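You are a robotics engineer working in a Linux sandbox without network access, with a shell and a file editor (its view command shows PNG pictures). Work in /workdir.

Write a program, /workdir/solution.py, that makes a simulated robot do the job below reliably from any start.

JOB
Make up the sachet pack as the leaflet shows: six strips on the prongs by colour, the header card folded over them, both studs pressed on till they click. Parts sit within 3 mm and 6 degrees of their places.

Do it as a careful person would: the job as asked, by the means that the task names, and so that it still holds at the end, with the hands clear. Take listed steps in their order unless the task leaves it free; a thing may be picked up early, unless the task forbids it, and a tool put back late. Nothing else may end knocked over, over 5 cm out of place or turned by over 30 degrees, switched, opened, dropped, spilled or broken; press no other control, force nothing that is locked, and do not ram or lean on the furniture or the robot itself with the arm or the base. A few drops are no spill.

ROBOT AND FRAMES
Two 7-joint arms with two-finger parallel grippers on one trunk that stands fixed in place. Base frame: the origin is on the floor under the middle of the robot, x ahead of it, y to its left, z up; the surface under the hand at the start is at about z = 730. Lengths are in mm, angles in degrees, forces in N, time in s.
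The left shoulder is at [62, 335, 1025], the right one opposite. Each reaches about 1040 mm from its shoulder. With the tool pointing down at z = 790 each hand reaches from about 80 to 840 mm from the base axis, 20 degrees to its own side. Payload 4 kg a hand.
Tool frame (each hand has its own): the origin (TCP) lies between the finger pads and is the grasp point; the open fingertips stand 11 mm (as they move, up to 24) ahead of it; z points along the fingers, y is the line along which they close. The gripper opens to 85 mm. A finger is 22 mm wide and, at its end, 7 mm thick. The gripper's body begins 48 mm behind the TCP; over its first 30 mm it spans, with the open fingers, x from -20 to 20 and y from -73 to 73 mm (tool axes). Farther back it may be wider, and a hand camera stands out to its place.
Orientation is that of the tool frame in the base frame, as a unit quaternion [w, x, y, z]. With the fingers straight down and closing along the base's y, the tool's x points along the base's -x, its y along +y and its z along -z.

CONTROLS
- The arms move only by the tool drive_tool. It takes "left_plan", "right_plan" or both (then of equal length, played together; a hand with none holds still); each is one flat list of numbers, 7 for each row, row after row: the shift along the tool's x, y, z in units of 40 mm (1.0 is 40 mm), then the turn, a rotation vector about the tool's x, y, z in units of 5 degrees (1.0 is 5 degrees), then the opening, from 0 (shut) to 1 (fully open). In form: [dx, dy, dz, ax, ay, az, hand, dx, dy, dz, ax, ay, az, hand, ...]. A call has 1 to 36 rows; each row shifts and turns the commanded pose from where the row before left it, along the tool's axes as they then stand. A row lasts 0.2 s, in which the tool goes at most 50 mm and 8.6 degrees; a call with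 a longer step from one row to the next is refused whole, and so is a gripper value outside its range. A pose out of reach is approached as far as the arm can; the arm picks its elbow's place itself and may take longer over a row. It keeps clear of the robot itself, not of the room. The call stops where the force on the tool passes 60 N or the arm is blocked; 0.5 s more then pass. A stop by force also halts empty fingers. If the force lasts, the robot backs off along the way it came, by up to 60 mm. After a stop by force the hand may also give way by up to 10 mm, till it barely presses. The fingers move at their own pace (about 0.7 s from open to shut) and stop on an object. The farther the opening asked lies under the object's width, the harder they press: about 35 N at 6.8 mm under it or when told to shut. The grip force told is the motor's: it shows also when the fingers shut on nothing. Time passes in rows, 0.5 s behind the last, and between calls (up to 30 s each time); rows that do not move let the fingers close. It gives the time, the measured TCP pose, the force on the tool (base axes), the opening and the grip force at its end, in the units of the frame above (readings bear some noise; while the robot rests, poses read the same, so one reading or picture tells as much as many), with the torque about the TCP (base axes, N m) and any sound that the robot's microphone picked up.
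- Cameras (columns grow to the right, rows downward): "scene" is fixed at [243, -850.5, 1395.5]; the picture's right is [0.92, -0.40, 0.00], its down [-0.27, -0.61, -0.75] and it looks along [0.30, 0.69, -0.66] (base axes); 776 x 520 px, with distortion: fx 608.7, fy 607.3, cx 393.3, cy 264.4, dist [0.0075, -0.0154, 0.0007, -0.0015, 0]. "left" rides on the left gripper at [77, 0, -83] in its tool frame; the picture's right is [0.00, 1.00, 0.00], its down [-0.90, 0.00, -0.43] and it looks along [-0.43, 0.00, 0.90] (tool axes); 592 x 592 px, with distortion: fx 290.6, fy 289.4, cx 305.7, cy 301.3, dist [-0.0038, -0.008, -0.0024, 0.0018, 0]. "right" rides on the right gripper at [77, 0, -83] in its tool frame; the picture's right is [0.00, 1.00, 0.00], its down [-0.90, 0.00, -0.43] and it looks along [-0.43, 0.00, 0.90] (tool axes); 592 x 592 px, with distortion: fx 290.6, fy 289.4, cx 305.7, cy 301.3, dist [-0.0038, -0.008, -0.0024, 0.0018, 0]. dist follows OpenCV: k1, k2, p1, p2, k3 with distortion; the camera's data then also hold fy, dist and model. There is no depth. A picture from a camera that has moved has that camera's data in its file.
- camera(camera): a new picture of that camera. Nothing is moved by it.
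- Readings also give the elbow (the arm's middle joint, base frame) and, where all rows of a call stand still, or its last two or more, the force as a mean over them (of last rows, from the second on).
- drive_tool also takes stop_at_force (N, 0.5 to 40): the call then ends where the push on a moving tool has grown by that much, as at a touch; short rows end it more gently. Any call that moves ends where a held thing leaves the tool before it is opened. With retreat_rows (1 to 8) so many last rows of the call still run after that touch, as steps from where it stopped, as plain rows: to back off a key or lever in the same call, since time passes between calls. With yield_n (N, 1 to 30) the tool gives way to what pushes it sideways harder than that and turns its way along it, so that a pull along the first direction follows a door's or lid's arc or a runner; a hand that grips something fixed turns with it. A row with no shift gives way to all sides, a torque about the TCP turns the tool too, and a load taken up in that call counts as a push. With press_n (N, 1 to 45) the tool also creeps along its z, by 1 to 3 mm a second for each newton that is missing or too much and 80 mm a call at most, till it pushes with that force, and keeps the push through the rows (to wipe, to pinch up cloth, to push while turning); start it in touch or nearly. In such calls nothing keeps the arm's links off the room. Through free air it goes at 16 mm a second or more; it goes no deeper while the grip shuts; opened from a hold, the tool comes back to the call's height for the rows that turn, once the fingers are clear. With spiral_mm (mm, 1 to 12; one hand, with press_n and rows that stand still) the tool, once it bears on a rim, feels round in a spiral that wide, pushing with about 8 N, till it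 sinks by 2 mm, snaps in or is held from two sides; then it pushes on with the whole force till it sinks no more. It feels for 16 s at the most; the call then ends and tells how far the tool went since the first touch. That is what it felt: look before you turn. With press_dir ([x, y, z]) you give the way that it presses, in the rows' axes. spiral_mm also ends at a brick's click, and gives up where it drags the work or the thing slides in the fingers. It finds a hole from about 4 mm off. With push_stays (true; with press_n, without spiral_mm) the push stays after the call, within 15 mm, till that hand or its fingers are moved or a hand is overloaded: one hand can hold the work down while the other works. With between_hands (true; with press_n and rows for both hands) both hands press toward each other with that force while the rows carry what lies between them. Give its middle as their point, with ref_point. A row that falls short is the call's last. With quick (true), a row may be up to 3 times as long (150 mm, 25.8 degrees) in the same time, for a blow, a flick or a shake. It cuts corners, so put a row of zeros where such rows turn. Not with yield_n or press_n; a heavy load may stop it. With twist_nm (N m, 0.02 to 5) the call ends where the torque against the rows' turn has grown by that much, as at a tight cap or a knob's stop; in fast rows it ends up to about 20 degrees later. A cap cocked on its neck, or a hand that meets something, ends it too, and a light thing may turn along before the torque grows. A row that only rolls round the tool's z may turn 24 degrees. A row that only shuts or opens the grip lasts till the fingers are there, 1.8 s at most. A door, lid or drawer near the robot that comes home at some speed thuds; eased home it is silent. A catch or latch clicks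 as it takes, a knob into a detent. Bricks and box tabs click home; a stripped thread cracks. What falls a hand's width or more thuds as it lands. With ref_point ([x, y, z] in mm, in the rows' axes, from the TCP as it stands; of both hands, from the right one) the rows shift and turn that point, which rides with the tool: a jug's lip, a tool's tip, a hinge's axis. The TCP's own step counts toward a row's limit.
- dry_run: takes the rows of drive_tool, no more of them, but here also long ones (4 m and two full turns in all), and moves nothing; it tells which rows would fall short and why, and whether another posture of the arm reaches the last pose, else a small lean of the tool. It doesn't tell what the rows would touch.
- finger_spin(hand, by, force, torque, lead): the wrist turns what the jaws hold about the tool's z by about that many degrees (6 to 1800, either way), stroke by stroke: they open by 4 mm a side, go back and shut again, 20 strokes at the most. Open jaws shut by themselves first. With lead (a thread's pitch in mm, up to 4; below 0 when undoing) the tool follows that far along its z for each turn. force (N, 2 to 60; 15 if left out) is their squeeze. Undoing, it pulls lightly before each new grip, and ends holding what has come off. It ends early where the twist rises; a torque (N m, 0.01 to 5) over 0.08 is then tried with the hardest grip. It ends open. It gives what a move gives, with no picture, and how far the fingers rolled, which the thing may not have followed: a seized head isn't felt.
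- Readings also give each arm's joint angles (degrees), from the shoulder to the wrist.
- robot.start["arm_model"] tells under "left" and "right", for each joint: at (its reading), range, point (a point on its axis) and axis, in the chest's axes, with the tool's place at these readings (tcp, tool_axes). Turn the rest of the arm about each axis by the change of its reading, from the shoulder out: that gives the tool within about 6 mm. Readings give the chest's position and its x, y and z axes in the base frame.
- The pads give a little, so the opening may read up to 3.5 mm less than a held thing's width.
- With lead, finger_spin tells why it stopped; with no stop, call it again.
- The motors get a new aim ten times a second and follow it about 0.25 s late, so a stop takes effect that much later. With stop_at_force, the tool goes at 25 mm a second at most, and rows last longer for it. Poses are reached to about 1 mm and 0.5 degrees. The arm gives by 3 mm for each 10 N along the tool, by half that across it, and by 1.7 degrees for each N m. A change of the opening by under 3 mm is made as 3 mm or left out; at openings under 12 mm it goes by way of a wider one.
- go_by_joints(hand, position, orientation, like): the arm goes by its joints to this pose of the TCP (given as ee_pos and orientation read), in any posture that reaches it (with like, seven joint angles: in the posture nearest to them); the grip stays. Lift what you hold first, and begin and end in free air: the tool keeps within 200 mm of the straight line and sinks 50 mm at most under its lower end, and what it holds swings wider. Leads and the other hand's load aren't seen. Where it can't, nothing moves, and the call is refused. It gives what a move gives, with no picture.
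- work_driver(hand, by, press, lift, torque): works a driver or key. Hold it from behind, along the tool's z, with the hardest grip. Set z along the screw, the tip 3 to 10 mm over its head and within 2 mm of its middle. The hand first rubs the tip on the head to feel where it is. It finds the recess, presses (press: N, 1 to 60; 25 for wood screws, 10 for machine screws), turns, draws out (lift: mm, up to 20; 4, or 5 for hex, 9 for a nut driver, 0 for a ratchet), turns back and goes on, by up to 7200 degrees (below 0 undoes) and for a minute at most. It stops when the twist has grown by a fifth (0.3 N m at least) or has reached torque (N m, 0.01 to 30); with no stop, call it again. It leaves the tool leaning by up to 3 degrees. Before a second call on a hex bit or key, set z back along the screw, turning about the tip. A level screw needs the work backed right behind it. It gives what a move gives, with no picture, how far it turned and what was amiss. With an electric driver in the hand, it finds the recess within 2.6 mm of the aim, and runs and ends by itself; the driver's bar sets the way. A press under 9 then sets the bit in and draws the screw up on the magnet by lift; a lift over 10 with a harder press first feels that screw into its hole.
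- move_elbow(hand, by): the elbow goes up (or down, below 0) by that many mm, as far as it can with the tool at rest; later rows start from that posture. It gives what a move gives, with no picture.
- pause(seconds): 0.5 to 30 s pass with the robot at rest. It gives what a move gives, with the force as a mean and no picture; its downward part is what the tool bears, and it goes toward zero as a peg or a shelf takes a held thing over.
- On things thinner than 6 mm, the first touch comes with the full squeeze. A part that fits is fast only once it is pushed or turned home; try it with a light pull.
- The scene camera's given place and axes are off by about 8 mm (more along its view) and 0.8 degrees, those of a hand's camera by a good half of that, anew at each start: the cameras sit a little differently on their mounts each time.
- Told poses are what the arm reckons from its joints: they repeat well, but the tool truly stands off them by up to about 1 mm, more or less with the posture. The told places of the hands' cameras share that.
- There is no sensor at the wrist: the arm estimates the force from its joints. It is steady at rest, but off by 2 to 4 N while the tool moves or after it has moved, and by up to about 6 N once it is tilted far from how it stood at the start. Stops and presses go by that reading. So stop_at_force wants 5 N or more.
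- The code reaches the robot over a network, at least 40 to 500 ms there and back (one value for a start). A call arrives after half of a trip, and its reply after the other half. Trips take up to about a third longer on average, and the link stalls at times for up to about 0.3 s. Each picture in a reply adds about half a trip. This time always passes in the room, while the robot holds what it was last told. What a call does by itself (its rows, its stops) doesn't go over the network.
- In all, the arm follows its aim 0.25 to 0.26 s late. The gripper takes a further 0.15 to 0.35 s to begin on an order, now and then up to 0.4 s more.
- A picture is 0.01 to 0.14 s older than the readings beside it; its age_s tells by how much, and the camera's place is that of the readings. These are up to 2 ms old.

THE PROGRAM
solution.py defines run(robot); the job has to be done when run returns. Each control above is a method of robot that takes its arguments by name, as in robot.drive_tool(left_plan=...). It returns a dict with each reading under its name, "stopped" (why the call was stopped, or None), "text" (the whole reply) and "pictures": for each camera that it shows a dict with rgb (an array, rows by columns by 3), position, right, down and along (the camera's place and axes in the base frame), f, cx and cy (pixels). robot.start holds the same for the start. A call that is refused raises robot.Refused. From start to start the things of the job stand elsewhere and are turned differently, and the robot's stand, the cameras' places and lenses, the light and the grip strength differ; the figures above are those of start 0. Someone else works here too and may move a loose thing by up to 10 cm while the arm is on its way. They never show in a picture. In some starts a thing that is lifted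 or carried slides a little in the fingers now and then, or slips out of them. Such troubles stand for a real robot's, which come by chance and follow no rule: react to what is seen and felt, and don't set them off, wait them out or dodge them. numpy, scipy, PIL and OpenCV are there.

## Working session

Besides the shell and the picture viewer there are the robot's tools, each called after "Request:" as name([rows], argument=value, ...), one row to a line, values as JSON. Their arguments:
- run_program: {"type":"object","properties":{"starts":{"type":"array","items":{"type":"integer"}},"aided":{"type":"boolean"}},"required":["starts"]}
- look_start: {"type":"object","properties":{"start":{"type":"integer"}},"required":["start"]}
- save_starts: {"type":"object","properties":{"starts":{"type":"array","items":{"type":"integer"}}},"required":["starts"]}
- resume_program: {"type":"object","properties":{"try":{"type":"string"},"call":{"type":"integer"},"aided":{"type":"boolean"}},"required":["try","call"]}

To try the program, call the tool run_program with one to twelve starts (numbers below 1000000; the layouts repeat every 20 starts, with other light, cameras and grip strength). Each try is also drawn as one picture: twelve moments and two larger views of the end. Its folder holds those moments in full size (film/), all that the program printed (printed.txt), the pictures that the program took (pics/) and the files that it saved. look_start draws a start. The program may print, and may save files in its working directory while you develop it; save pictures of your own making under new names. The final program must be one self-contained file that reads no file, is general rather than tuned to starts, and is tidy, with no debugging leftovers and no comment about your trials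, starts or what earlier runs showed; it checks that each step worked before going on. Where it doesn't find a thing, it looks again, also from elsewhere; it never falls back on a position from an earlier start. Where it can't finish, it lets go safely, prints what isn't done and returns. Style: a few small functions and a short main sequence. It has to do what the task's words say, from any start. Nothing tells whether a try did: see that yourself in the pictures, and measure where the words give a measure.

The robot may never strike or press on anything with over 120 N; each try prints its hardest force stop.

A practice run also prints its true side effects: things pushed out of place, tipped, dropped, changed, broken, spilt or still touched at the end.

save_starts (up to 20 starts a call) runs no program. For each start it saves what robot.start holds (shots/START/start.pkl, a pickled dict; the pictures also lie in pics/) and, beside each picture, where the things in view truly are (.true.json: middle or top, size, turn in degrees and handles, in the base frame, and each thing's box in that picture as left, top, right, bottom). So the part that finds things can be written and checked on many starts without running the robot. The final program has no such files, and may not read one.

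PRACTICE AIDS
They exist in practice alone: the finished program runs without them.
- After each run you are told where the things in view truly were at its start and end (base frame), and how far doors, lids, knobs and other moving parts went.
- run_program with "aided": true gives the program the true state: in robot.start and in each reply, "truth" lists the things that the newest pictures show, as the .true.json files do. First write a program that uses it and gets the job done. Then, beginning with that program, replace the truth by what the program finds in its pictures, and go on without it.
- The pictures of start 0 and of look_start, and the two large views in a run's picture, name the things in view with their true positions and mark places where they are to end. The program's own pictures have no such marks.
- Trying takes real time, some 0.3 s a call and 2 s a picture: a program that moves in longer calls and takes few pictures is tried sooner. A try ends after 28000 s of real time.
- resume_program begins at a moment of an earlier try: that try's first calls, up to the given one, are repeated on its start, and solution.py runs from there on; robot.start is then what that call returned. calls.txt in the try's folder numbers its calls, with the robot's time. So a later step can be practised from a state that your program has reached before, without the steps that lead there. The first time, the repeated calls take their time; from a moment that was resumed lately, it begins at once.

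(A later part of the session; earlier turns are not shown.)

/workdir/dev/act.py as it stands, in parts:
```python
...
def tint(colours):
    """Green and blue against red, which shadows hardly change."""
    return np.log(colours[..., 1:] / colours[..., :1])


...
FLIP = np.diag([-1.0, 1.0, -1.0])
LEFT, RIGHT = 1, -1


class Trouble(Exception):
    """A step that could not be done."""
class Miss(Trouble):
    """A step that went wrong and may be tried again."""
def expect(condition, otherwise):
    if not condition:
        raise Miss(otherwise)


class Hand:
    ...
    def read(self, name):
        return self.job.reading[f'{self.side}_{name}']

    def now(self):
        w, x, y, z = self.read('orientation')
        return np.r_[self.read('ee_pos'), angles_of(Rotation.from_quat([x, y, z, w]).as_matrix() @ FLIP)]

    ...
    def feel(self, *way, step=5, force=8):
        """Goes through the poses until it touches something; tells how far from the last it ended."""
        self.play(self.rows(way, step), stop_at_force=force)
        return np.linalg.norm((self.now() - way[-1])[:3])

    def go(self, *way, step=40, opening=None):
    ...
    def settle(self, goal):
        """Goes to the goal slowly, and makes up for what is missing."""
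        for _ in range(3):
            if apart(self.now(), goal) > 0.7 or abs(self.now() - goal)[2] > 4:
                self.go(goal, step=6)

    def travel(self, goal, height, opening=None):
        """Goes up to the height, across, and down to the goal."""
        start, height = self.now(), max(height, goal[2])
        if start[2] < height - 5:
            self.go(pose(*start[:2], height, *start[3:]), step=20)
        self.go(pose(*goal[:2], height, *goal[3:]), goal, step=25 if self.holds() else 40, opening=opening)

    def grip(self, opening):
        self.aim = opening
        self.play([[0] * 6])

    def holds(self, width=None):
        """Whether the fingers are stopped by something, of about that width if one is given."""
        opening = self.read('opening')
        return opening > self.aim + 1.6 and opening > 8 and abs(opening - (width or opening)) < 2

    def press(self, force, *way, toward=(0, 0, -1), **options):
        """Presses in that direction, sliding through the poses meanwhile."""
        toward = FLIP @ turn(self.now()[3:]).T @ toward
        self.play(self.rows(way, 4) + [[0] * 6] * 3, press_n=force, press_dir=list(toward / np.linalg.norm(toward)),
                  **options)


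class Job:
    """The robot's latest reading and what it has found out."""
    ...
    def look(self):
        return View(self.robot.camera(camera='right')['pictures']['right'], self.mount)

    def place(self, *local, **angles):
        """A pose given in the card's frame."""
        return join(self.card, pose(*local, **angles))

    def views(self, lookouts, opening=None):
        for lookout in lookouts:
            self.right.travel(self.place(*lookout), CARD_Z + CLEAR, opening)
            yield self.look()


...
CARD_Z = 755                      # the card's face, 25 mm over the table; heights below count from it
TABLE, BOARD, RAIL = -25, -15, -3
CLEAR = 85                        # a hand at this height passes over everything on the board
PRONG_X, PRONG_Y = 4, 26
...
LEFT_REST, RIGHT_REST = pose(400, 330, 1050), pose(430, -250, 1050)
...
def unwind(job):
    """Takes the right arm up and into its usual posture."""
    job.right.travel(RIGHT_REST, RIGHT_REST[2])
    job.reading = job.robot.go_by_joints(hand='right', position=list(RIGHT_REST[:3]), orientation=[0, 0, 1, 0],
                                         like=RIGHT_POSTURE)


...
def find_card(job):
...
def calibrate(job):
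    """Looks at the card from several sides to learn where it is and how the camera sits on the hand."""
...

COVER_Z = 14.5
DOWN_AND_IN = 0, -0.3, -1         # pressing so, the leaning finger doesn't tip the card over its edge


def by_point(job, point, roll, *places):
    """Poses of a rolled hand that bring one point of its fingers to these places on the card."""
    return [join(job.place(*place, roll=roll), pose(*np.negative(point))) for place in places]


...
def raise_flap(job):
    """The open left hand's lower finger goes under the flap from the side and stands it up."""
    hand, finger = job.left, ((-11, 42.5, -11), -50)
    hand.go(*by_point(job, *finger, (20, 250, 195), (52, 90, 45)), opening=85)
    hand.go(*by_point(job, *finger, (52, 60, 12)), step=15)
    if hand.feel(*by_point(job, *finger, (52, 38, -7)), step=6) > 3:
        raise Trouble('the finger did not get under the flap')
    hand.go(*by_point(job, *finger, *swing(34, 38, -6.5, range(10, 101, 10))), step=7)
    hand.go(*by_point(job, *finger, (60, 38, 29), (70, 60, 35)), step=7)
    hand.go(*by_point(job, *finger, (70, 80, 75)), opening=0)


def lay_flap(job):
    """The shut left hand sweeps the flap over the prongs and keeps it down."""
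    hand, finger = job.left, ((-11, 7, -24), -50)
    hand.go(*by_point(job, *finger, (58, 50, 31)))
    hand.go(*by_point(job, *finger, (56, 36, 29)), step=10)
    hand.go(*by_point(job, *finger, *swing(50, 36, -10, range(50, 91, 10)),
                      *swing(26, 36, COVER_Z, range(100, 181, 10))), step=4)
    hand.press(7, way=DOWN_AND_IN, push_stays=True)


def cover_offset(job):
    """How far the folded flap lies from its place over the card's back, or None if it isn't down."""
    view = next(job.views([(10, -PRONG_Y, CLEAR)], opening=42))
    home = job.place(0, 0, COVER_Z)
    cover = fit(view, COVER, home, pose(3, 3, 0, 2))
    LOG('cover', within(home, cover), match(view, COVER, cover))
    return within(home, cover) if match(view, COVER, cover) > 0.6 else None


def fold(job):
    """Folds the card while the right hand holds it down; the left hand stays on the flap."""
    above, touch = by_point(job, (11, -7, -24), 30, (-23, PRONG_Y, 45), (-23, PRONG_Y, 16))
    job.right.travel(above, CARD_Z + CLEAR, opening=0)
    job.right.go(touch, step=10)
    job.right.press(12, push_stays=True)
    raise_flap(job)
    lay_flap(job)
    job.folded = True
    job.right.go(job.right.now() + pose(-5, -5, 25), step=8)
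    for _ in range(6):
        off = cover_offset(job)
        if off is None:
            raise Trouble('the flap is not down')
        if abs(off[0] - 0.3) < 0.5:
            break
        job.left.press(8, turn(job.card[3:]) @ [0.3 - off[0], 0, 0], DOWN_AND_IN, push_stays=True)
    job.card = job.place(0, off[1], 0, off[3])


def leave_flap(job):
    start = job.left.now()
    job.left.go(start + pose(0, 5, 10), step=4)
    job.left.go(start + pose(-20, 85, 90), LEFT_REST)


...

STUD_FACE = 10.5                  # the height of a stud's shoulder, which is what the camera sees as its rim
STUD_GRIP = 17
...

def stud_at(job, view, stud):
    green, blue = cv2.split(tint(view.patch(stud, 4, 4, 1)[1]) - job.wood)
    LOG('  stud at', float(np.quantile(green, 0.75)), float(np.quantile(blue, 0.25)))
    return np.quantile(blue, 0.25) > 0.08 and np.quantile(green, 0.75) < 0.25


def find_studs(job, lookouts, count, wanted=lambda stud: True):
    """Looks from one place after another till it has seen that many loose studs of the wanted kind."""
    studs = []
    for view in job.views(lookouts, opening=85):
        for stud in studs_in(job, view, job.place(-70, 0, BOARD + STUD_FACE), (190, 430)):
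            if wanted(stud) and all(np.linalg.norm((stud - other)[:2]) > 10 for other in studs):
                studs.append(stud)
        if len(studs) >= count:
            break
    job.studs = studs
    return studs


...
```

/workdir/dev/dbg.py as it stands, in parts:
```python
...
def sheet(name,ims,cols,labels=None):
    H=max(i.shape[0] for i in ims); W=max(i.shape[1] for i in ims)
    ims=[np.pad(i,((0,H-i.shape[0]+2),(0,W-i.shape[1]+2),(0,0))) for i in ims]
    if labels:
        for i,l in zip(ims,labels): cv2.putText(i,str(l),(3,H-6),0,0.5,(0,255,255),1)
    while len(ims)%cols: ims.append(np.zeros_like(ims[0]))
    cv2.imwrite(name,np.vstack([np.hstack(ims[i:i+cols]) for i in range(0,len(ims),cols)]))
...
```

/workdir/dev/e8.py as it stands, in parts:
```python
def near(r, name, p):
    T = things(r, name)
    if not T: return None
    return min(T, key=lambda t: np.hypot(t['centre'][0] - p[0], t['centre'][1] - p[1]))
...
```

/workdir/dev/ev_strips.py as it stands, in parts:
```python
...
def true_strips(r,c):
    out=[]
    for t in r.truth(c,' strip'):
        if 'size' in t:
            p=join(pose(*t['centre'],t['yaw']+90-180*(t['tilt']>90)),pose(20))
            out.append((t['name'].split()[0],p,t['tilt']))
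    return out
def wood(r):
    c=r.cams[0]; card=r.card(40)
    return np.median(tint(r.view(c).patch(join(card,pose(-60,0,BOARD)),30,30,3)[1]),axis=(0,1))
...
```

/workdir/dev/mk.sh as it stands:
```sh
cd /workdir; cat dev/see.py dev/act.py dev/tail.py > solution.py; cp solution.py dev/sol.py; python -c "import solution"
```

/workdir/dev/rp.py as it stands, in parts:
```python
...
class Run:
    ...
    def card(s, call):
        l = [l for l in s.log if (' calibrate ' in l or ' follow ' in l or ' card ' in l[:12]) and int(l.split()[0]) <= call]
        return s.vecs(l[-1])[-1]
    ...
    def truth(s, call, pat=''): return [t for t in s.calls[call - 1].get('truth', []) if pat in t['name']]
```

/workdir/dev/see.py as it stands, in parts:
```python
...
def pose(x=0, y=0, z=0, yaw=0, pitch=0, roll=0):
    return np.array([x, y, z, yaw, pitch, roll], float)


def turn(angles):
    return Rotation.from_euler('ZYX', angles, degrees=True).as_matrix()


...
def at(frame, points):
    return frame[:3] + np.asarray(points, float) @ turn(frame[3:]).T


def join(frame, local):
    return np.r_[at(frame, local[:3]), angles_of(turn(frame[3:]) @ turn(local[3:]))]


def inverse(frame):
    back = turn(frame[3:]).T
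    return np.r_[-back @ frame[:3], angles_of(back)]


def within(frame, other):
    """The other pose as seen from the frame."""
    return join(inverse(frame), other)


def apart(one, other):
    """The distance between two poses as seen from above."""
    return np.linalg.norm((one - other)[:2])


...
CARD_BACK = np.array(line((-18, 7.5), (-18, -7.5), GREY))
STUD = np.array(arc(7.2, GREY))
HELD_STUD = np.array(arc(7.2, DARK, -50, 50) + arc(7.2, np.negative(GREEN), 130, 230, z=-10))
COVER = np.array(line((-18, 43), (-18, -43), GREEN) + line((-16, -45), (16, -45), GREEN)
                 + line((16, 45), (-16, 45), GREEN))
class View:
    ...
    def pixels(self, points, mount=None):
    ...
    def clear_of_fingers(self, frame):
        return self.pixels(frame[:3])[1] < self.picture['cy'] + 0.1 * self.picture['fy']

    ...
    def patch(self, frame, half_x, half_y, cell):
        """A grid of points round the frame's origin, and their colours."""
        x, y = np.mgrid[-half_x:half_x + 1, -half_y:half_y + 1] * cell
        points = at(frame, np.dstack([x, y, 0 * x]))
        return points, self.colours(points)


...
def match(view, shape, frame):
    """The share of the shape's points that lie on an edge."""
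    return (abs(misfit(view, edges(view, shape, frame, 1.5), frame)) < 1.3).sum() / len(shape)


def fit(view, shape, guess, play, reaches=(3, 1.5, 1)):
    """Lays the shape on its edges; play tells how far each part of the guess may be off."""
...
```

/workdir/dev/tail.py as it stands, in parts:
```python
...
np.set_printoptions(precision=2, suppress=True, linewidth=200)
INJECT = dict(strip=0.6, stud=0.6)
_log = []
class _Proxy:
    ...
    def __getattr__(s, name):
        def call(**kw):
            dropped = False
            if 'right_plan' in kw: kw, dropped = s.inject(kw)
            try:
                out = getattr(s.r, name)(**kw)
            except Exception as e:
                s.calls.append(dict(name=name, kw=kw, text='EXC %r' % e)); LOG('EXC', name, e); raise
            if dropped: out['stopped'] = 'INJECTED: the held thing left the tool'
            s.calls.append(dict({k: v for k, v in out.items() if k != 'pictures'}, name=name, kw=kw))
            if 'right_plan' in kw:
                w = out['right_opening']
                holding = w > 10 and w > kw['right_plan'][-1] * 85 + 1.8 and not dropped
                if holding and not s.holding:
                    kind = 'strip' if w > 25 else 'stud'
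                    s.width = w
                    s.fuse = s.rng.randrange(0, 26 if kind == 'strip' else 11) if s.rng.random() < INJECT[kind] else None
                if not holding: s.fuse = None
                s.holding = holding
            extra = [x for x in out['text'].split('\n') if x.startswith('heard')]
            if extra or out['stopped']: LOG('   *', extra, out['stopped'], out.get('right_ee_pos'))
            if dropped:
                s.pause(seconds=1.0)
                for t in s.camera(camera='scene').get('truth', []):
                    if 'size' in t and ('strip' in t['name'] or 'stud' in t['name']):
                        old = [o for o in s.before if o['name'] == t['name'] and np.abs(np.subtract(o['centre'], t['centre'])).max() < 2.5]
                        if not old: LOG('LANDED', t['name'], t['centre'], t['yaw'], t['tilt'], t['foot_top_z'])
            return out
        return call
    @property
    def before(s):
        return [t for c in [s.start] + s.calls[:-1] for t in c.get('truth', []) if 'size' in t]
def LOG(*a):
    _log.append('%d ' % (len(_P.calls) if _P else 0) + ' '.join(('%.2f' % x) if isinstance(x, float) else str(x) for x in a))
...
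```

```bash
cd /workdir; python - <<'E'
a=open('dev/act.py').read()
def sub(old,new,n=1):
    global a
    assert a.count(old)>=1,old
    a=a.replace(old,new) if n==0 else a.replace(old,new,n)
def between(first,last,new):
    global a
    i,j=a.index(first),a.index(last) if last else len(a)
    a=a[:i]+new+a[j:]
sub('''    if hand.feel(*by_point(job, *finger, (52, 38, -7)), step=6) > 3:
        raise Trouble('the finger did not get under the flap')
''','''    expect(hand.feel(*by_point(job, *finger, (52, 38, -7)), step=6) < 3, 'the finger did not get under the flap')
''')
sub("hand.press(7, way=DOWN_AND_IN, push_stays=True)","hand.press(7, toward=DOWN_AND_IN, push_stays=True)")
sub("COVER_Z = 14.5\n","COVER_Z = 14.5\nLEAD = 1.1                        # the flap is pinned this far ahead of its place, as it creeps back when let go\n")
between("def cover_offset","def fold",'''def measure_pack(job):
    """Measures the folded card anew. Gives how far the flap lies ahead of its place over the card's back."""
    view = next(job.views([(10, -PRONG_Y, CLEAR)], opening=42))
    cover = fit(view, COVER, job.place(0, 0, COVER_Z), pose(3, 3, 0, 2))
    expect(match(view, COVER, cover) > 0.6, 'the flap is not down')
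    cover, back = within(job.card, cover), within(job.card, fit(view, CARD_BACK, job.card, pose(3), (2, 1, 1)))
    job.card = job.place(back[0], cover[1], 0, cover[3])
    LOG('cover', cover[0] - back[0], cover, back[0])
    LOG('card', job.card)
    return cover[0] - back[0]


''')
between("    for _ in range(6):\n        off = cover_offset","def leave_flap",'''    for _ in range(6):
        missing = LEAD - measure_pack(job)
        if abs(missing) < 0.5:
            break
        job.left.press(8, job.left.now() + pose(*turn(job.card[3:]) @ [missing, 0, 0]), toward=DOWN_AND_IN,
                       push_stays=True)


''')
between("STUD_FACE = 10.5","def stud_at",'''STUD_WIDTH = 14.5
STUD_FACE = 10.5                  # the height of a stud's shoulder, which is what the camera sees as its rim
STUD_GRIP = 17
STUD_SEAT = 25.5
RIGHT_LOOKOUTS = (55, -110, 145), (55, -30, 190), (-80, -150, 220), (55, -220, 145)
STUD_LOOKOUTS = (55, 0, 190), (55, 130, 145), *RIGHT_LOOKOUTS, (-80, 150, 220), (55, 240, 145)

# Boxes, as middle x and y, half sizes and top: the board, the cradle, its block, the pack and the six rails.
FIXTURES = [(-71, 0, 180, 450, BOARD), (-2, 0, 21, 54, 0), (25, 0, 20, 11, 0), (-77, 0, 96, 46, COVER_Z),
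            *[(-100, side * y, 90, 10, RAIL) for side in (LEFT, RIGHT) for y in (125, 193, 261)]]
OPEN_FLAP = 43, 0, 25, 45, 0


def ground(job, spot):
    """The height of what a stud would stand on there."""
    x, y = within(job.card, spot)[:2]
    return max([TABLE] + [box[4] for box in FIXTURES if abs(x - box[0]) < box[2] and abs(y - box[1]) < box[3]])


def seat(job, side):
    return job.place(PRONG_X, side * PRONG_Y, STUD_SEAT)


def round_spots(job, view, near, size):
    """Round spots of a stud's size that are greyer than the board and not green."""
    points, colours = view.patch(near, *size, 1)
    green, blue = cv2.split(cv2.GaussianBlur(tint(colours), (0, 0), 1) - job.wood)
    grey = cv2.morphologyEx(np.uint8((blue > 0.14) & (green < 0.27)), cv2.MORPH_OPEN,
                            cv2.getStructuringElement(cv2.MORPH_ELLIPSE, (11, 11)))
    _, labels, stats, _ = cv2.connectedComponentsWithStats(grey)
    depth = cv2.distanceTransform(grey, cv2.DIST_L2, 5)
    for label in np.flatnonzero((130 < stats[:, 4]) & (stats[:, 4] < 400)):
        middle = np.unravel_index((depth * (labels == label)).argmax(), depth.shape)
        if stats[label, 4] < 6 * depth[middle] ** 2:
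            yield pose(*points[middle], job.card[3])


def studs_in(job, view, near, size):
    """The loose studs in view, each at the height of what it stands on; heights like near's are tried first."""
    studs, face = [], CARD_Z + STUD_FACE
    for level in sorted((COVER_Z, 0, RAIL, BOARD, TABLE), key=lambda level: abs(face + level - near[2])):
        for spot in round_spots(job, view, pose(*near[:2], face + level, near[3]), size):
            new = all(np.linalg.norm(view.pixels(spot[:3]) - view.pixels(other[:3])) > 8 for other in studs)
            if new and ground(job, spot) == level and view.clear_of_fingers(spot):
                studs.append(fit(view, STUD, spot, pose(3, 3)))
                LOG('  stud', within(job.card, studs[-1])[:3])
    return [stud for stud in studs if (job.folded or ground(job, stud) < 0)
            and all(apart(stud, seat(job, side)) > 8 for side in job.fastened)]


''')
between("def find_studs",None,'''def find_studs(job, lookouts, count, wanted=lambda job, stud: True):
    """Looks from one place after another till it has seen that many loose studs of the wanted kind."""
    job.loose_studs = []
    for view in job.views(lookouts, opening=85):
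        for stud in studs_in(job, view, job.place(-57, 0, STUD_SEAT), (192, 430)):
            if all(apart(stud, other) > 10 for other in job.loose_studs):
                job.loose_studs.append(stud)
        studs = [stud for stud in job.loose_studs if wanted(job, stud)]
        if len(studs) >= count:
            break
    return studs


def finger_room(job, stud, yaw):
    """How far the fingers stay from everything else when they come down on the stud at that yaw."""
    fingers = [(x, y, 0) for x in (-11, 0, 11) for y in (-24, -14, 14, 24)]
    points = at(within(job.card, pose(*stud[:3], job.card[3] + yaw)), fingers)[:, None, :2]
    others = [other for other in job.loose_studs + [seat(job, LEFT), seat(job, RIGHT)] if apart(other, stud) > 8]
    boxes = np.array(FIXTURES + [OPEN_FLAP] * (not job.folded)
                     + [(*within(job.card, other)[:2], 8, 8, other[2] - CARD_Z) for other in others])
    boxes = boxes[boxes[:, 4] > ground(job, stud) + 1]
    return (abs(points - boxes[:, :2]) - boxes[:, 2:4]).max(2).min()


def pick_stud(job, stud):
    """Takes the stud by its sides. Gives its pose in the hand."""
    hand = job.right
    yaw = job.card[3] + max((0, -20, 20, -45, 45, -70, -90, -110), key=lambda yaw: min(finger_room(job, stud, yaw), 3))
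    hand.travel(pose(*stud[:2], max(stud[2] + 60, CARD_Z + 75), yaw), CARD_Z + CLEAR, opening=28)
    found = studs_in(job, job.look(), stud, (35, 35))
    expect(found, 'the stud is no longer where it was')
    stud = pose(*min(found, key=lambda other: apart(other, stud))[:3], yaw)
    hand.go(stud + pose(z=STUD_GRIP + 18), step=15)
    expect(stud_at(job, job.look(), stud), 'the stud is no longer where it was')
    expect(hand.feel(stud + pose(z=STUD_GRIP)) < 2.5, 'something is in the way of the fingers')
    hand.grip(0)
    expect(hand.holds(STUD_WIDTH), 'the fingers did not get the stud')
    return within(hand.now(), stud) * [1, 0, 1, 0, 0, 0]


def free_spot(job):
    """A place for a stud on the board, to the right of the card."""
    return max((job.place(60, y, BOARD + STUD_FACE) for y in (-110, -150, -190)),
               key=lambda spot: min([40] + [apart(spot, stud) for stud in job.loose_studs]))


def put_stud_aside(job):
    spot = free_spot(job)
    job.right.travel(spot + pose(z=STUD_GRIP + 12), CARD_Z + 67)
    job.right.feel(spot + pose(z=STUD_GRIP - 1), step=3, force=6)
    job.right.grip(28)


def press_stud(job, held, side):
    """Presses the held stud on the prong till it clicks."""
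    hand = job.right
    hand.travel(join(seat(job, side) + pose(z=24), inverse(held)), CARD_Z + 67)
    expect(hand.holds(STUD_WIDTH), 'the stud slipped out of the fingers')
    view = job.look()
    seen = fit(view, HELD_STUD, join(hand.now(), held), pose(3, 1))
    shift, held = within(hand.now(), seen) - held, within(hand.now(), seen)
    LOG('held stud', held, shift, match(view, HELD_STUD, seen))
    expect(match(view, HELD_STUD, seen) > 0.6 and abs(shift[0] + 0.5) < 1.7, 'the stud has shifted in the fingers')
    hand.settle(join(seat(job, side) + pose(z=10), inverse(held)))
    hand.feel(join(seat(job, side) + pose(z=2), inverse(held)), step=2)
    for search_width in {}, {'spiral_mm': 4}:
        if 'snap' not in job.reading['text']:
            hand.press(20, **search_width)
    LOG('pressed', within(seat(job, side), join(hand.now(), held)))
    expect('snap' in job.reading['text'], 'the stud did not click')
    job.fastened.append(side)
    hand.grip(26)


def fasten(job, stud, side):
    held = pick_stud(job, stud)
    try:
        press_stud(job, held, side)
    finally:
        if job.right.holds():
            put_stud_aside(job)


def in_reach(job, stud):
    """Whether the right hand can get at the stud while the left one is on the flap."""
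    return within(job.card, stud)[1] < -10


def arrange_studs(job):
    """Sees to it that no stud is in the left finger's way and that one is in reach."""
    for _ in range(3):
        studs = find_studs(job, STUD_LOOKOUTS, 2)
        expect(studs, 'no stud was found')
        in_the_way = [stud for stud in studs if all(abs(within(job.card, stud)[:2] - (63, 45)) < (23, 28))]
        if not in_the_way and any(in_reach(job, stud) for stud in studs):
            return
        pick_stud(job, (in_the_way or studs)[0])
        put_stud_aside(job)
    raise Miss('the studs could not be moved out of the way')


def first_stud(job):
    for stud in find_studs(job, RIGHT_LOOKOUTS, 1, in_reach)[:1]:
        fasten(job, stud, RIGHT)


def close_card(job):
    """Folds the card and pins the flap with the first stud before it can spring back."""
    insist(arrange_studs, job)
    try:
        fold(job)
        insist(first_stud, job)
    finally:
        leave_flap(job)
        job.folded = bool(job.fastened)
    expect(job.fastened, 'no stud was in reach')


def second_stud(job):
    measure_pack(job)
    studs = find_studs(job, STUD_LOOKOUTS, 1)
    expect(studs, 'the second stud was not found')
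    fasten(job, studs[0], LEFT)


def check_pack(job):
    lead = measure_pack(job)
    LOG('final', lead)
    expect(abs(lead) < 3, 'the flap is not in its place')
    view = job.look()
    expect(all(stud_at(job, view, seat(job, side)) for side in (LEFT, RIGHT)), 'a stud is not on its prong')


# ---------------------------------------------------------------- the job

def let_go(job):
    """Sets down what the right hand may hold, and takes that hand away."""
    hand = job.right
    if hand.holds():
        hand.feel(pose(*hand.now()[:2], CARD_Z + BOARD + 25, hand.now()[3]))
        hand.grip(hand.read('opening') + 10)
    unwind(job)


def insist(step, job, *details):
    """Does a step, and starts it afresh when it goes wrong."""
    for _ in range(TRIES):
        try:
            return step(job, *details)
        except Miss as miss:
            reason = miss
            LOG('RETRY', miss)
            let_go(job)
    raise Trouble(reason)


def get_ready(job):
    job.left.go(LEFT_REST)
    unwind(job)
    find_card(job)
    calibrate(job)


def run(robot):
    job = Job(robot)
    steps = [('finding the card', get_ready),
             *[(f'the {name} {colour} strip', hang_strip, colour, side)
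               for colour in COLOURS for name, side in (('left', LEFT), ('right', RIGHT))],
             ('the fold with the first stud', close_card), ('the second stud', second_stud),
             ('the last check', check_pack)]
    try:
        while steps:
            _, step, *details = steps[0]
            insist(step, job, *details)
            del steps[0]
    except (Trouble, robot.Refused) as trouble:
        LOG('NOT DONE', trouble)
        print(f'Stopped, as {trouble}. Not done:', ', '.join(step[0] for step in steps))
    let_go(job)
''')
sub("LEFT, RIGHT = 1, -1","LEFT, RIGHT = 1, -1\nTRIES = 10")
open('dev/act.py','w').write(a)
t=open('dev/tail.py').read()
i,j=t.index("            if dropped:\n"),t.index("            return out\n        return call")
t=t[:i]+t[j:]
i,j=t.index("    @property"),t.index("def LOG")
t=t[:i]+t[j:]
t=t.replace("INJECT = dict(strip=0.6, stud=0.6)","INJECT = dict(strip=0.5, stud=0.5)")
t=t.replace("s.rng.randrange(0, 26 if kind == 'strip' else 11)","s.rng.randrange(2, 26 if kind == 'strip' else 14)")
open('dev/tail.py','w').write(t)
E
sh dev/mk.sh; cat > dev/ev3.py <<'E'
import sys; sys.path.insert(0,'/workdir/dev')
from ev_strips import *
from types import SimpleNamespace
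def ev(n):
    r=Run(n); out=[]; hit=tot=0; errs=[]
    job=Job.__new__(Job); job.wood=wood(r); job.fastened=[]
    first=(r.at('  stud')+r.at(' stud ['))[0]-1
    for c in r.cams:
        if c<first or 'right' not in r.files[c]: continue
        v=r.view(c); job.card=card=r.card(c)
        if v.picture['position'][2]<755+200: continue
        job.folded=any(k<c for k in r.at(' cover '))
        T=[pose(*t['centre']) for t in r.truth(c,'stud')]
        S=studs_in(job,v,job.place(-57,0,STUD_SEAT),(192,430))
        for t in T:
            if not v.clear_of_fingers(t) or abs(v.pixels(t[:3])-296).max()>280: continue
            tot+=1; ok=[s for s in S if apart(s,t)<4 and abs(s[2]-4.5-t[2])<4]; hit+=bool(ok)
            if ok: errs.append(apart(ok[0],t))
            elif job.folded or t[2]<750: out.append(f'{n} {c} missed {within(card,t)[:3].round()} cam {within(card,pose(*v.picture["position"]))[:3].round()}')
        for s in S:
            if not any(apart(s,t)<4 for t in T): out.append(f'{n} {c} false {within(card,s)[:3].round()}')
    return out+[f'{n} {hit}/{tot} {np.max(errs):.1f}']
from multiprocessing import Pool
for o in Pool(2).map(ev,sys.argv[1:],1): print('\n'.join(o))
E
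time python dev/ev3.py 015_start{25,28,31,37,38,42} 016_start{3,4}
```

```text
015_start25 212 false [-63. -25.  25.]
015_start25 5/5 1.3
015_start28 222 false [-60. -23.  25.]
015_start28 5/5 1.6
015_start31 5/5 1.5
015_start37 8/8 2.1
015_start38 221 false [-60. -23.  25.]
015_start38 10/10 2.0
015_start42 6/6 0.9
016_start3 219 false [ 57. 192.  -4.]
016_start3 230 false [ 57. 192.  -4.]
016_start3 245 false [ 56. 188.  -4.]
016_start3 258 false [ 56. 189.  -4.]
016_start3 270 false [ 56. 189.  -4.]
016_start3 284 false [ 56. 188.  -4.]
016_start3 11/12 2.2
016_start4 334 missed [ 42. -62.  -9.] cam [-22. 132. 228.]
016_start4 359 missed [ 44. -60.  -9.] cam [-22. 132. 228.]
016_start4 364 false [-249. -430.   -4.]
016_start4 18/49 2.5
real	0m12.085s
user	0m13.989s
sys	0m2.448s
```

```bash
cd /workdir; cat > /tmp/t.py <<'E'
import sys; sys.path.insert(0,'/workdir/dev')
from ev_strips import *
ims=[]
for n,c,xy in (('015_start25',212,(-63,-25)),('015_start28',222,(-60,-23)),('015_start38',221,(-60,-23)),('015_start25',212,(4,-26)),('016_start4',285,(8,34)),('016_start0',373,(8,6))):
    r=Run(n); v=r.view(c); card=r.card(c); w=wood(r)
    p=join(card,pose(*xy,25))
    ims.append(top(v,p,-25,25,-25,25,s=4))
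    points, colours = v.patch(p, 25,25, 1)
    green, blue = cv2.split(cv2.GaussianBlur(tint(colours), (0, 0), 1) - w)
    grey = cv2.morphologyEx(np.uint8((blue > 0.14) & (green < 0.27)), cv2.MORPH_OPEN, cv2.getStructuringElement(cv2.MORPH_ELLIPSE, (11, 11)))
    print(n,grey.sum(),cv2.distanceTransform(grey, cv2.DIST_L2, 5).max(),blue[21:30,21:30].min(),np.median(blue[21:30,21:30]),np.median(green[21:30,21:30]))
sheet('/tmp/a.png',ims,6)
E
python /tmp/t.py
```

```text
015_start25 137 6.3938 0.3783881 0.42283705 0.14398278
015_start28 151 6.3938 0.40621683 0.4581749 0.15284057
015_start38 137 6.3938 0.31658125 0.3381348 0.0937532
015_start25 206 7.3938 0.342746 0.35247412 0.13133644
016_start4 1368 33.0 0.31826794 0.33635485 0.11856588
016_start0 2253 43.165894 0.34124964 0.3543725 0.13289915
```

View /tmp/a.png

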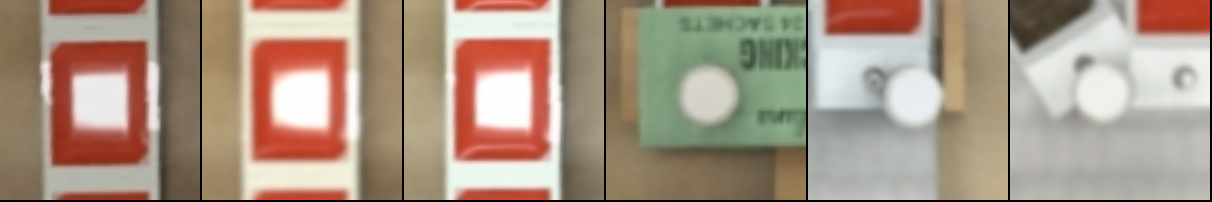

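```bash
cd /workdir; python - <<'E'
a=open('dev/act.py').read()
def sub(old,new):
    global a
    assert a.count(old)==1,old
    a=a.replace(old,new)
sub('''    job.loose_studs = []
    for view in job.views(lookouts, opening=85):
        for stud in studs_in(job, view, job.place(-57, 0, STUD_SEAT), (192, 430)):
            if all(apart(stud, other) > 10 for other in job.loose_studs):
                job.loose_studs.append(stud)
''','''    job.loose_studs, spots = [], []
    for view in job.views(lookouts, opening=85):
        for stud in studs_in(job, view, job.place(-57, 0, STUD_SEAT), (192, 430)):
            on_sachets = ground(job, stud) == COVER_Z and within(job.card, stud)[0] < -20
            may_be_glare = on_sachets and all(apart(stud, spot) > 4 for spot in spots)
            spots.append(stud)
            if not may_be_glare and all(apart(stud, other) > 10 for other in job.loose_studs):
                job.loose_studs.append(stud)
''')
sub('''        if stats[label, 4] < 6 * depth[middle] ** 2:
''','''        if stats[label, 4] < 6 * depth[middle] ** 2 and all(abs(np.subtract(middle, size)) < np.subtract(size, 7)):
''')
open('dev/act.py','w').write(a)
E
sh dev/mk.sh; cat > dev/brief.sh <<'E'
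for d in "$@"; do echo "== $d"; grep -E "INJECTED|RETRY|NOT DONE|GAVE|EXC|Error|drag|final|\* .*stopped" runs/$d/log.txt | sed -e 's/INJECTED: the held thing left the tool/INJ/' -e 's/  */ /g' -e 's/; the commanded pose[^[]*/ /' -e 's/(right hand)//' -e 's/the force on the tool changed by as much as was asked/touch/' | grep -v "RETRY the part slipped" | cut -c1-150; done
E
```

```text
(no output)
```

Request:
run_program(starts=[0,3,4,9], aided=true)

```text
start 0: the program ran to its end; ended at 533 s after 285 calls; force stops 0; side effects: none; picture: runs/017_start0/film.png
truly, at the start (base frame, mm): pepper strip middle [500.0, -155.0, 754.0], turned -90.0 degrees; pepper strip middle [500.0, -473.0, 754.0], turned -90.0 degrees; turmeric strip middle [500.0, -87.0, 754.0], turned -90.0 degrees; turmeric strip middle [500.0, -541.0, 754.0], turned -90.0 degrees; chilli strip middle [500.0, -19.0, 754.0], turned -90.0 degrees; chilli strip middle [500.0, -405.0, 754.0], turned -90.0 degrees; fastener stud middle [554.0, -124.0, 746.0], turned 31.0 degrees; fastener stud middle [552.0, -434.0, 746.0], turned -39.0 degrees; header card middle [526.0, -280.0, 764.0], turned -90.0 degrees; header card spine middle [551.0, -280.0, 755.0], turned to -0.0 degrees (shut 90.0, open 0.0); sachet pack work board middle [455.0, -280.0, 744.0], turned -90.0 degrees; header card front middle [576.0, -280.0, 755.0], turned to -0.0 degrees (shut 90.0, open 0.0); second sachet of the other chilli strip middle [452.0, -405.0, 754.0], turned to 0.0 degrees (shut -60.0, open 60.0); third sachet of the other chilli strip middle [412.0, -405.0, 754.0], turned to -0.0 degrees (shut -60.0, open 60.0); second sachet of the first pepper strip middle [452.0, -155.0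, 754.0], turned to 0.0 degrees (shut -60.0, open 60.0); third sachet of the first pepper strip middle [412.0, -155.0, 754.0], turned to -0.0 degrees (shut -60.0, open 60.0)
truly, at the end (base frame, mm): pepper strip middle [511.0, -254.0, 757.0], turned -90.0 degrees; pepper strip middle [511.0, -306.0, 757.0], turned -90.0 degrees; turmeric strip middle [511.0, -254.0, 761.0], turned -91.0 degrees; turmeric strip middle [517.0, -529.0, 755.0], turned 160.0 degrees; chilli strip middle [500.0, -19.0, 754.0], turned -90.0 degrees; chilli strip middle [500.0, -405.0, 754.0], turned -90.0 degrees; fastener stud middle [554.0, -124.0, 746.0], turned 31.0 degrees; fastener stud middle [552.0, -434.0, 746.0], turned -39.0 degrees; third sachet of the first turmeric strip middle [423.0, -253.0, 761.0], turned to -0.0 degrees (shut -60.0, open 60.0); second sachet of the first turmeric strip middle [463.0, -254.0, 761.0], turned to 0.0 degrees (shut -60.0, open 60.0); last sachet of the first turmeric strip middle [383.0, -253.0, 761.0], turned to 0.0 degrees (shut -60.0, open 60.0); third sachet of the first pepper strip middle [423.0, -254.0, 757.0], turned to -0.0 degrees (shut -60.0, open 60.0); second sachet of the first pepper strip middle [463.0, -254.0, 757.0], turned to 0.0 degrees (shut -60.0, open 60.0); last sachet of the first pepper strip middle [383.0, -254.0, 757.0], turned to 0.0 degrees (shut -60.0, open 60.0); third sachet of the other pepper strip middle [423.0, -305.0, 757.0], turned to -0.0 degrees (shut -60.0, open 60.0); second sachet of the other pepper strip middle [463.0, -305.0, 757.0], turned to 0.0 degrees (shut -60.0, open 60.0)
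truly, parts that move: header card spine turns from 90 (shut) to 0 (open) degrees: -0 at the start, -0 to -0 on the way, -0 at the end; header card front turns from 90 (shut) to 0 (open) degrees: -0 at the start, -0 to -0 on the way, -0 at the end; second sachet of the other chilli strip turns from -60 (shut) to 60 (open) degrees: 0 at the start, 0 to 0 on the way, 0 at the end; third sachet of the other chilli strip turns from -60 (shut) to 60 (open) degrees: -0 at the start, -0 to -0 on the way, -0 at the end; second sachet of the first pepper strip turns from -60 (shut) to 60 (open) degrees: 0 at the start, -0.1 to 58.8 on the way, 0 at the end; third sachet of the first pepper strip turns from -60 (shut) to 60 (open) degrees: -0 at the start, -9.7 to 16.6 on the way, -0 at the end; last sachet of the first pepper strip turns from -60 (shut) to 60 (open) degrees: 0 at the start, -17 to 3.4 on the way, 0 at the end; second sachet of the first turmeric strip turns from -60 (shut) to 60 (open) degrees: 0 at the start, -0.1 to 57.7 on the way, 0 at the end
Stopped, as a turmeric strip was not found. Not done: the right turmeric strip, the left chilli strip, the right chilli strip, the fold with the first stud, the second stud, the last check
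retries 10 injected 1

start 3: the program ran to its end; ended at 447 s after 248 calls; force stops 0; side effects: none; picture: runs/017_start3/film.png
truly, at the start (base frame, mm): pepper strip middle [450.0, -105.0, 754.0], turned -90.0 degrees; pepper strip middle [450.0, -423.0, 754.0], turned -90.0 degrees; turmeric strip middle [450.0, -37.0, 754.0], turned -90.0 degrees; turmeric strip middle [450.0, -491.0, 754.0], turned -90.0 degrees; chilli strip middle [450.0, 31.0, 754.0], turned -90.0 degrees; chilli strip middle [450.0, -355.0, 754.0], turned -90.0 degrees; fastener stud middle [557.0, -64.0, 746.0], turned -53.0 degrees; fastener stud middle [566.0, -301.0, 746.0], turned -44.0 degrees; second sachet of the other chilli strip middle [402.0, -355.0, 754.0], turned to 0.0 degrees (shut -60.0, open 60.0); second sachet of the other pepper strip middle [402.0, -423.0, 754.0], turned to 0.0 degrees (shut -60.0, open 60.0); header card middle [476.0, -230.0, 764.0], turned -90.0 degrees; header card spine middle [501.0, -230.0, 755.0], turned to -0.0 degrees (shut 90.0, open 0.0); third sachet of the other chilli strip middle [362.0, -355.0, 754.0], turned to -0.0 degrees (shut -60.0, open 60.0); header card front middle [526.0, -230.0, 755.0], turned to -0.0 degrees (shut 90.0, open 0.0); third sachet of the other pepper strip middle [362.0, -423.0, 754.0], turned to -0.0 degrees (shut -60.0, open 60.0); second sachet of the other turmeric strip middle [402.0, -491.0, 754.0], turned to 0.0 degrees (shut -60.0, open 60.0)
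truly, at the end (base frame, mm): pepper strip middle [462.0, -195.0, 762.0], turned -112.0 degrees; pepper strip middle [462.0, -265.0, 761.0], turned -67.0 degrees; turmeric strip middle [462.0, -194.0, 766.0], turned -117.0 degrees; turmeric strip middle [440.0, -229.0, 750.0], turned -90.0 degrees; chilli strip middle [450.0, 31.0, 754.0], turned -90.0 degrees; chilli strip middle [450.0, -355.0, 754.0], turned -90.0 degrees; fastener stud middle [557.0, -64.0, 746.0], turned -53.0 degrees; fastener stud middle [566.0, -301.0, 746.0], turned -44.0 degrees; header card middle [476.0, -230.0, 764.0], turned -90.0 degrees; second sachet of the other pepper strip middle [418.0, -283.0, 754.0], turned to 9.4 degrees (shut -60.0, open 60.0); second sachet of the first turmeric strip middle [420.0, -173.0, 757.0], turned to 6.8 degrees (shut -60.0, open 60.0); header card spine middle [502.0, -230.0, 755.0], turned to -0.0 degrees (shut 90.0, open 0.0); second sachet of the first pepper strip middle [418.0, -178.0, 753.0], turned to 6.4 degrees (shut -60.0, open 60.0); second sachet of the other turmeric strip middle [393.0, -229.0, 742.0], turned to -17.2 degrees (shut -60.0, open 60.0); header card front middle [527.0, -230.0, 755.0], turned to -0.0 degrees (shut 90.0, open 0.0); third sachet of the other pepper strip middle [382.0, -298.0, 746.0], turned to -5.7 degrees (shut -60.0, open 60.0)
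truly, parts that move: second sachet of the other chilli strip turns from -60 (shut) to 60 (open) degrees: 0 at the start, 0 to 0 on the way, 0 at the end; second sachet of the other pepper strip turns from -60 (shut) to 60 (open) degrees: 0 at the start, -2 to 57.7 on the way, 9.4 at the end; header card spine turns from 90 (shut) to 0 (open) degrees: -0 at the start, -0 to -0 on the way, -0 at the end; third sachet of the other chilli strip turns from -60 (shut) to 60 (open) degrees: -0 at the start, -0 to -0 on the way, -0 at the end; header card front turns from 90 (shut) to 0 (open) degrees: -0 at the start, -0 to -0 on the way, -0 at the end; third sachet of the other pepper strip turns from -60 (shut) to 60 (open) degrees: -0 at the start, -10.7 to 16.1 on the way, -5.7 at the end; second sachet of the other turmeric strip turns from -60 (shut) to 60 (open) degrees: 0 at the start, -31.3 to 57.7 on the way, -17.2 at the end; kitchen scale tare button slides from 0 (shut) to 2 (open) mm: -0 at the start, -0 to -0 on the way, -0 at the end
Stopped, as the fingers did not get the strip. Not done: the right turmeric strip, the left chilli strip, the right chilli strip, the fold with the first stud, the second stud, the last check
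retries 10 injected 1

start 4: the program ran to its end; ended at 308 s after 181 calls; force stops 0; side effects: none; picture: runs/017_start4/film.png
truly, at the start (base frame, mm): pepper strip middle [450.0, -55.0, 754.0], turned -90.0 degrees; pepper strip middle [450.0, -373.0, 754.0], turned -90.0 degrees; turmeric strip middle [450.0, 13.0, 754.0], turned -90.0 degrees; turmeric strip middle [450.0, -441.0, 754.0], turned -90.0 degrees; chilli strip middle [450.0, 81.0, 754.0], turned -90.0 degrees; chilli strip middle [450.0, -305.0, 754.0], turned -90.0 degrees; fastener stud middle [530.0, -61.0, 746.0], turned 168.0 degrees; fastener stud middle [563.0, -294.0, 746.0], turned 14.0 degrees; second sachet of the first chilli strip middle [402.0, 81.0, 754.0], turned to 0.0 degrees (shut -60.0, open 60.0); second sachet of the first turmeric strip middle [402.0, 13.0, 754.0], turned to 0.0 degrees (shut -60.0, open 60.0); third sachet of the first chilli strip middle [362.0, 81.0, 754.0], turned to -0.0 degrees (shut -60.0, open 60.0); third sachet of the first turmeric strip middle [362.0, 13.0, 754.0], turned to -0.0 degrees (shut -60.0, open 60.0); last sachet of the first chilli strip middle [322.0, 81.0, 754.0], turned to 0.0 degrees (shut -60.0, open 60.0); second sachet of the first pepper strip middle [402.0, -55.0, 754.0], turned to 0.0 degrees (shut -60.0, open 60.0); header card middle [476.0, -180.0, 764.0], turned -90.0 degrees; last sachet of the first turmeric strip middle [322.0, 13.0, 754.0], turned to 0.0 degrees (shut -60.0, open 60.0)
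truly, at the end (base frame, mm): pepper strip middle [447.0, -179.0, 752.0], turned -90.0 degrees; pepper strip middle [450.0, -373.0, 754.0], turned -90.0 degrees; turmeric strip middle [450.0, 13.0, 754.0], turned -90.0 degrees; turmeric strip middle [450.0, -441.0, 754.0], turned -90.0 degrees; chilli strip middle [450.0, 81.0, 754.0], turned -90.0 degrees; chilli strip middle [450.0, -305.0, 754.0], turned -90.0 degrees; fastener stud middle [530.0, -61.0, 746.0], turned 168.0 degrees; fastener stud middle [563.0, -294.0, 746.0], turned 14.0 degrees; header card middle [476.0, -180.0, 764.0], turned -90.0 degrees; second sachet of the other chilli strip middle [402.0, -305.0, 754.0], turned to 0.0 degrees (shut -60.0, open 60.0); third sachet of the other chilli strip middle [362.0, -305.0, 754.0], turned to -0.0 degrees (shut -60.0, open 60.0); header card spine middle [502.0, -180.0, 755.0], turned to -0.0 degrees (shut 90.0, open 0.0); second sachet of the first pepper strip middle [401.0, -179.0, 742.0], turned to -19.2 degrees (shut -60.0, open 60.0); header card front middle [527.0, -180.0, 755.0], turned to -0.0 degrees (shut 90.0, open 0.0); last sachet of the other chilli strip middle [322.0, -305.0, 754.0], turned to 0.0 degrees (shut -60.0, open 60.0); second sachet of the other pepper strip middle [402.0, -373.0, 754.0], turned to 0.0 degrees (shut -60.0, open 60.0)
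truly, parts that move: second sachet of the first chilli strip turns from -60 (shut) to 60 (open) degrees: 0 at the start, 0 to 0 on the way, 0 at the end; second sachet of the first turmeric strip turns from -60 (shut) to 60 (open) degrees: 0 at the start, 0 to 0 on the way, 0 at the end; third sachet of the first chilli strip turns from -60 (shut) to 60 (open) degrees: -0 at the start, -0 to -0 on the way, -0 at the end; third sachet of the first turmeric strip turns from -60 (shut) to 60 (open) degrees: -0 at the start, -0 to -0 on the way, -0 at the end; last sachet of the first chilli strip turns from -60 (shut) to 60 (open) degrees: 0 at the start, 0 to 0 on the way, 0 at the end; second sachet of the first pepper strip turns from -60 (shut) to 60 (open) degrees: 0 at the start, -27 to 57.3 on the way, -19.2 at the end; last sachet of the first turmeric strip turns from -60 (shut) to 60 (open) degrees: 0 at the start, 0 to 0 on the way, 0 at the end; kitchen scale tare button slides from 0 (shut) to 2 (open) mm: -0 at the start, -0 to -0 on the way, -0 at the end
Stopped, as the fingers did not get the strip. Not done: the left pepper strip, the right pepper strip, the left turmeric strip, the right turmeric strip, the left chilli strip, the right chilli strip, the fold with the first stud, the second stud, the last check
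retries 10 injected 1

start 9: the program ran to its end; ended at 428 s after 248 calls; force stops 0; side effects: none; picture: runs/017_start9/film.png
truly, at the start (base frame, mm): pepper strip middle [450.0, -105.0, 754.0], turned -90.0 degrees; pepper strip middle [450.0, -423.0, 754.0], turned -90.0 degrees; turmeric strip middle [450.0, -37.0, 754.0], turned -90.0 degrees; turmeric strip middle [450.0, -491.0, 754.0], turned -90.0 degrees; chilli strip middle [450.0, 31.0, 754.0], turned -90.0 degrees; chilli strip middle [450.0, -355.0, 754.0], turned -90.0 degrees; fastener stud middle [527.0, -80.0, 746.0], turned 92.0 degrees; fastener stud middle [555.0, -364.0, 746.0], turned -128.0 degrees; second sachet of the first chilli strip middle [402.0, 31.0, 754.0], turned to 0.0 degrees (shut -60.0, open 60.0); kitchen scale tare button middle [564.0, 395.0, 779.0], slid to -0.0 (shut 0.0, open 2.0); third sachet of the first chilli strip middle [362.0, 31.0, 754.0], turned to -0.0 degrees (shut -60.0, open 60.0); second sachet of the other chilli strip middle [402.0, -355.0, 754.0], turned to 0.0 degrees (shut -60.0, open 60.0); third sachet of the other chilli strip middle [362.0, -355.0, 754.0], turned to -0.0 degrees (shut -60.0, open 60.0); second sachet of the first turmeric strip middle [402.0, -37.0, 754.0], turned to 0.0 degrees (shut -60.0, open 60.0); last sachet of the first chilli strip middle [322.0, 31.0, 754.0], turned to 0.0 degrees (shut -60.0, open 60.0); header card middle [476.0, -230.0, 764.0], turned -90.0 degrees
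truly, at the end (base frame, mm): pepper strip middle [461.0, -204.0, 757.0], turned -90.0 degrees; pepper strip middle [460.0, -285.0, 755.0], turned 66.0 degrees; turmeric strip middle [450.0, -37.0, 754.0], turned -90.0 degrees; turmeric strip middle [450.0, -491.0, 754.0], turned -90.0 degrees; chilli strip middle [450.0, 31.0, 754.0], turned -90.0 degrees; chilli strip middle [450.0, -355.0, 754.0], turned -90.0 degrees; fastener stud middle [527.0, -80.0, 746.0], turned 92.0 degrees; fastener stud middle [555.0, -364.0, 746.0], turned -128.0 degrees; header card middle [476.0, -230.0, 764.0], turned -90.0 degrees; second sachet of the other pepper strip middle [414.0, -272.0, 755.0], turned to -13.6 degrees (shut -60.0, open 60.0); second sachet of the first pepper strip middle [412.0, -204.0, 757.0], turned to 0.0 degrees (shut -60.0, open 60.0); third sachet of the other pepper strip middle [374.0, -268.0, 755.0], turned to -7.6 degrees (shut -60.0, open 60.0); third sachet of the first pepper strip middle [372.0, -203.0, 757.0], turned to -0.0 degrees (shut -60.0, open 60.0); header card spine middle [501.0, -230.0, 755.0], turned to -0.0 degrees (shut 90.0, open 0.0); last sachet of the other pepper strip middle [334.0, -268.0, 755.0], turned to -1.4 degrees (shut -60.0, open 60.0); header card front middle [526.0, -230.0, 755.0], turned to -0.0 degrees (shut 90.0, open 0.0)
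truly, parts that move: second sachet of the first chilli strip turns from -60 (shut) to 60 (open) degrees: 0 at the start, 0 to 0 on the way, 0 at the end; kitchen scale tare button slides from 0 (shut) to 2 (open) mm: -0 at the start, -0 to -0 on the way, -0 at the end; third sachet of the first chilli strip turns from -60 (shut) to 60 (open) degrees: -0 at the start, -0 to -0 on the way, -0 at the end; second sachet of the other chilli strip turns from -60 (shut) to 60 (open) degrees: 0 at the start, 0 to 0 on the way, 0 at the end; third sachet of the other chilli strip turns from -60 (shut) to 60 (open) degrees: -0 at the start, -0 to -0 on the way, -0 at the end; second sachet of the first turmeric strip turns from -60 (shut) to 60 (open) degrees: 0 at the start, 0 to 0 on the way, 0 at the end; last sachet of the first chilli strip turns from -60 (shut) to 60 (open) degrees: 0 at the start, 0 to 0 on the way, 0 at the end; second sachet of the other pepper strip turns from -60 (shut) to 60 (open) degrees: 0 at the start, -31.3 to 57.6 on the way, -13.6 at the end
Stopped, as a pepper strip was not found. Not done: the right pepper strip, the left turmeric strip, the right turmeric strip, the left chilli strip, the right chilli strip, the fold with the first stud, the second stud, the last check
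retries 10 injected 1
```

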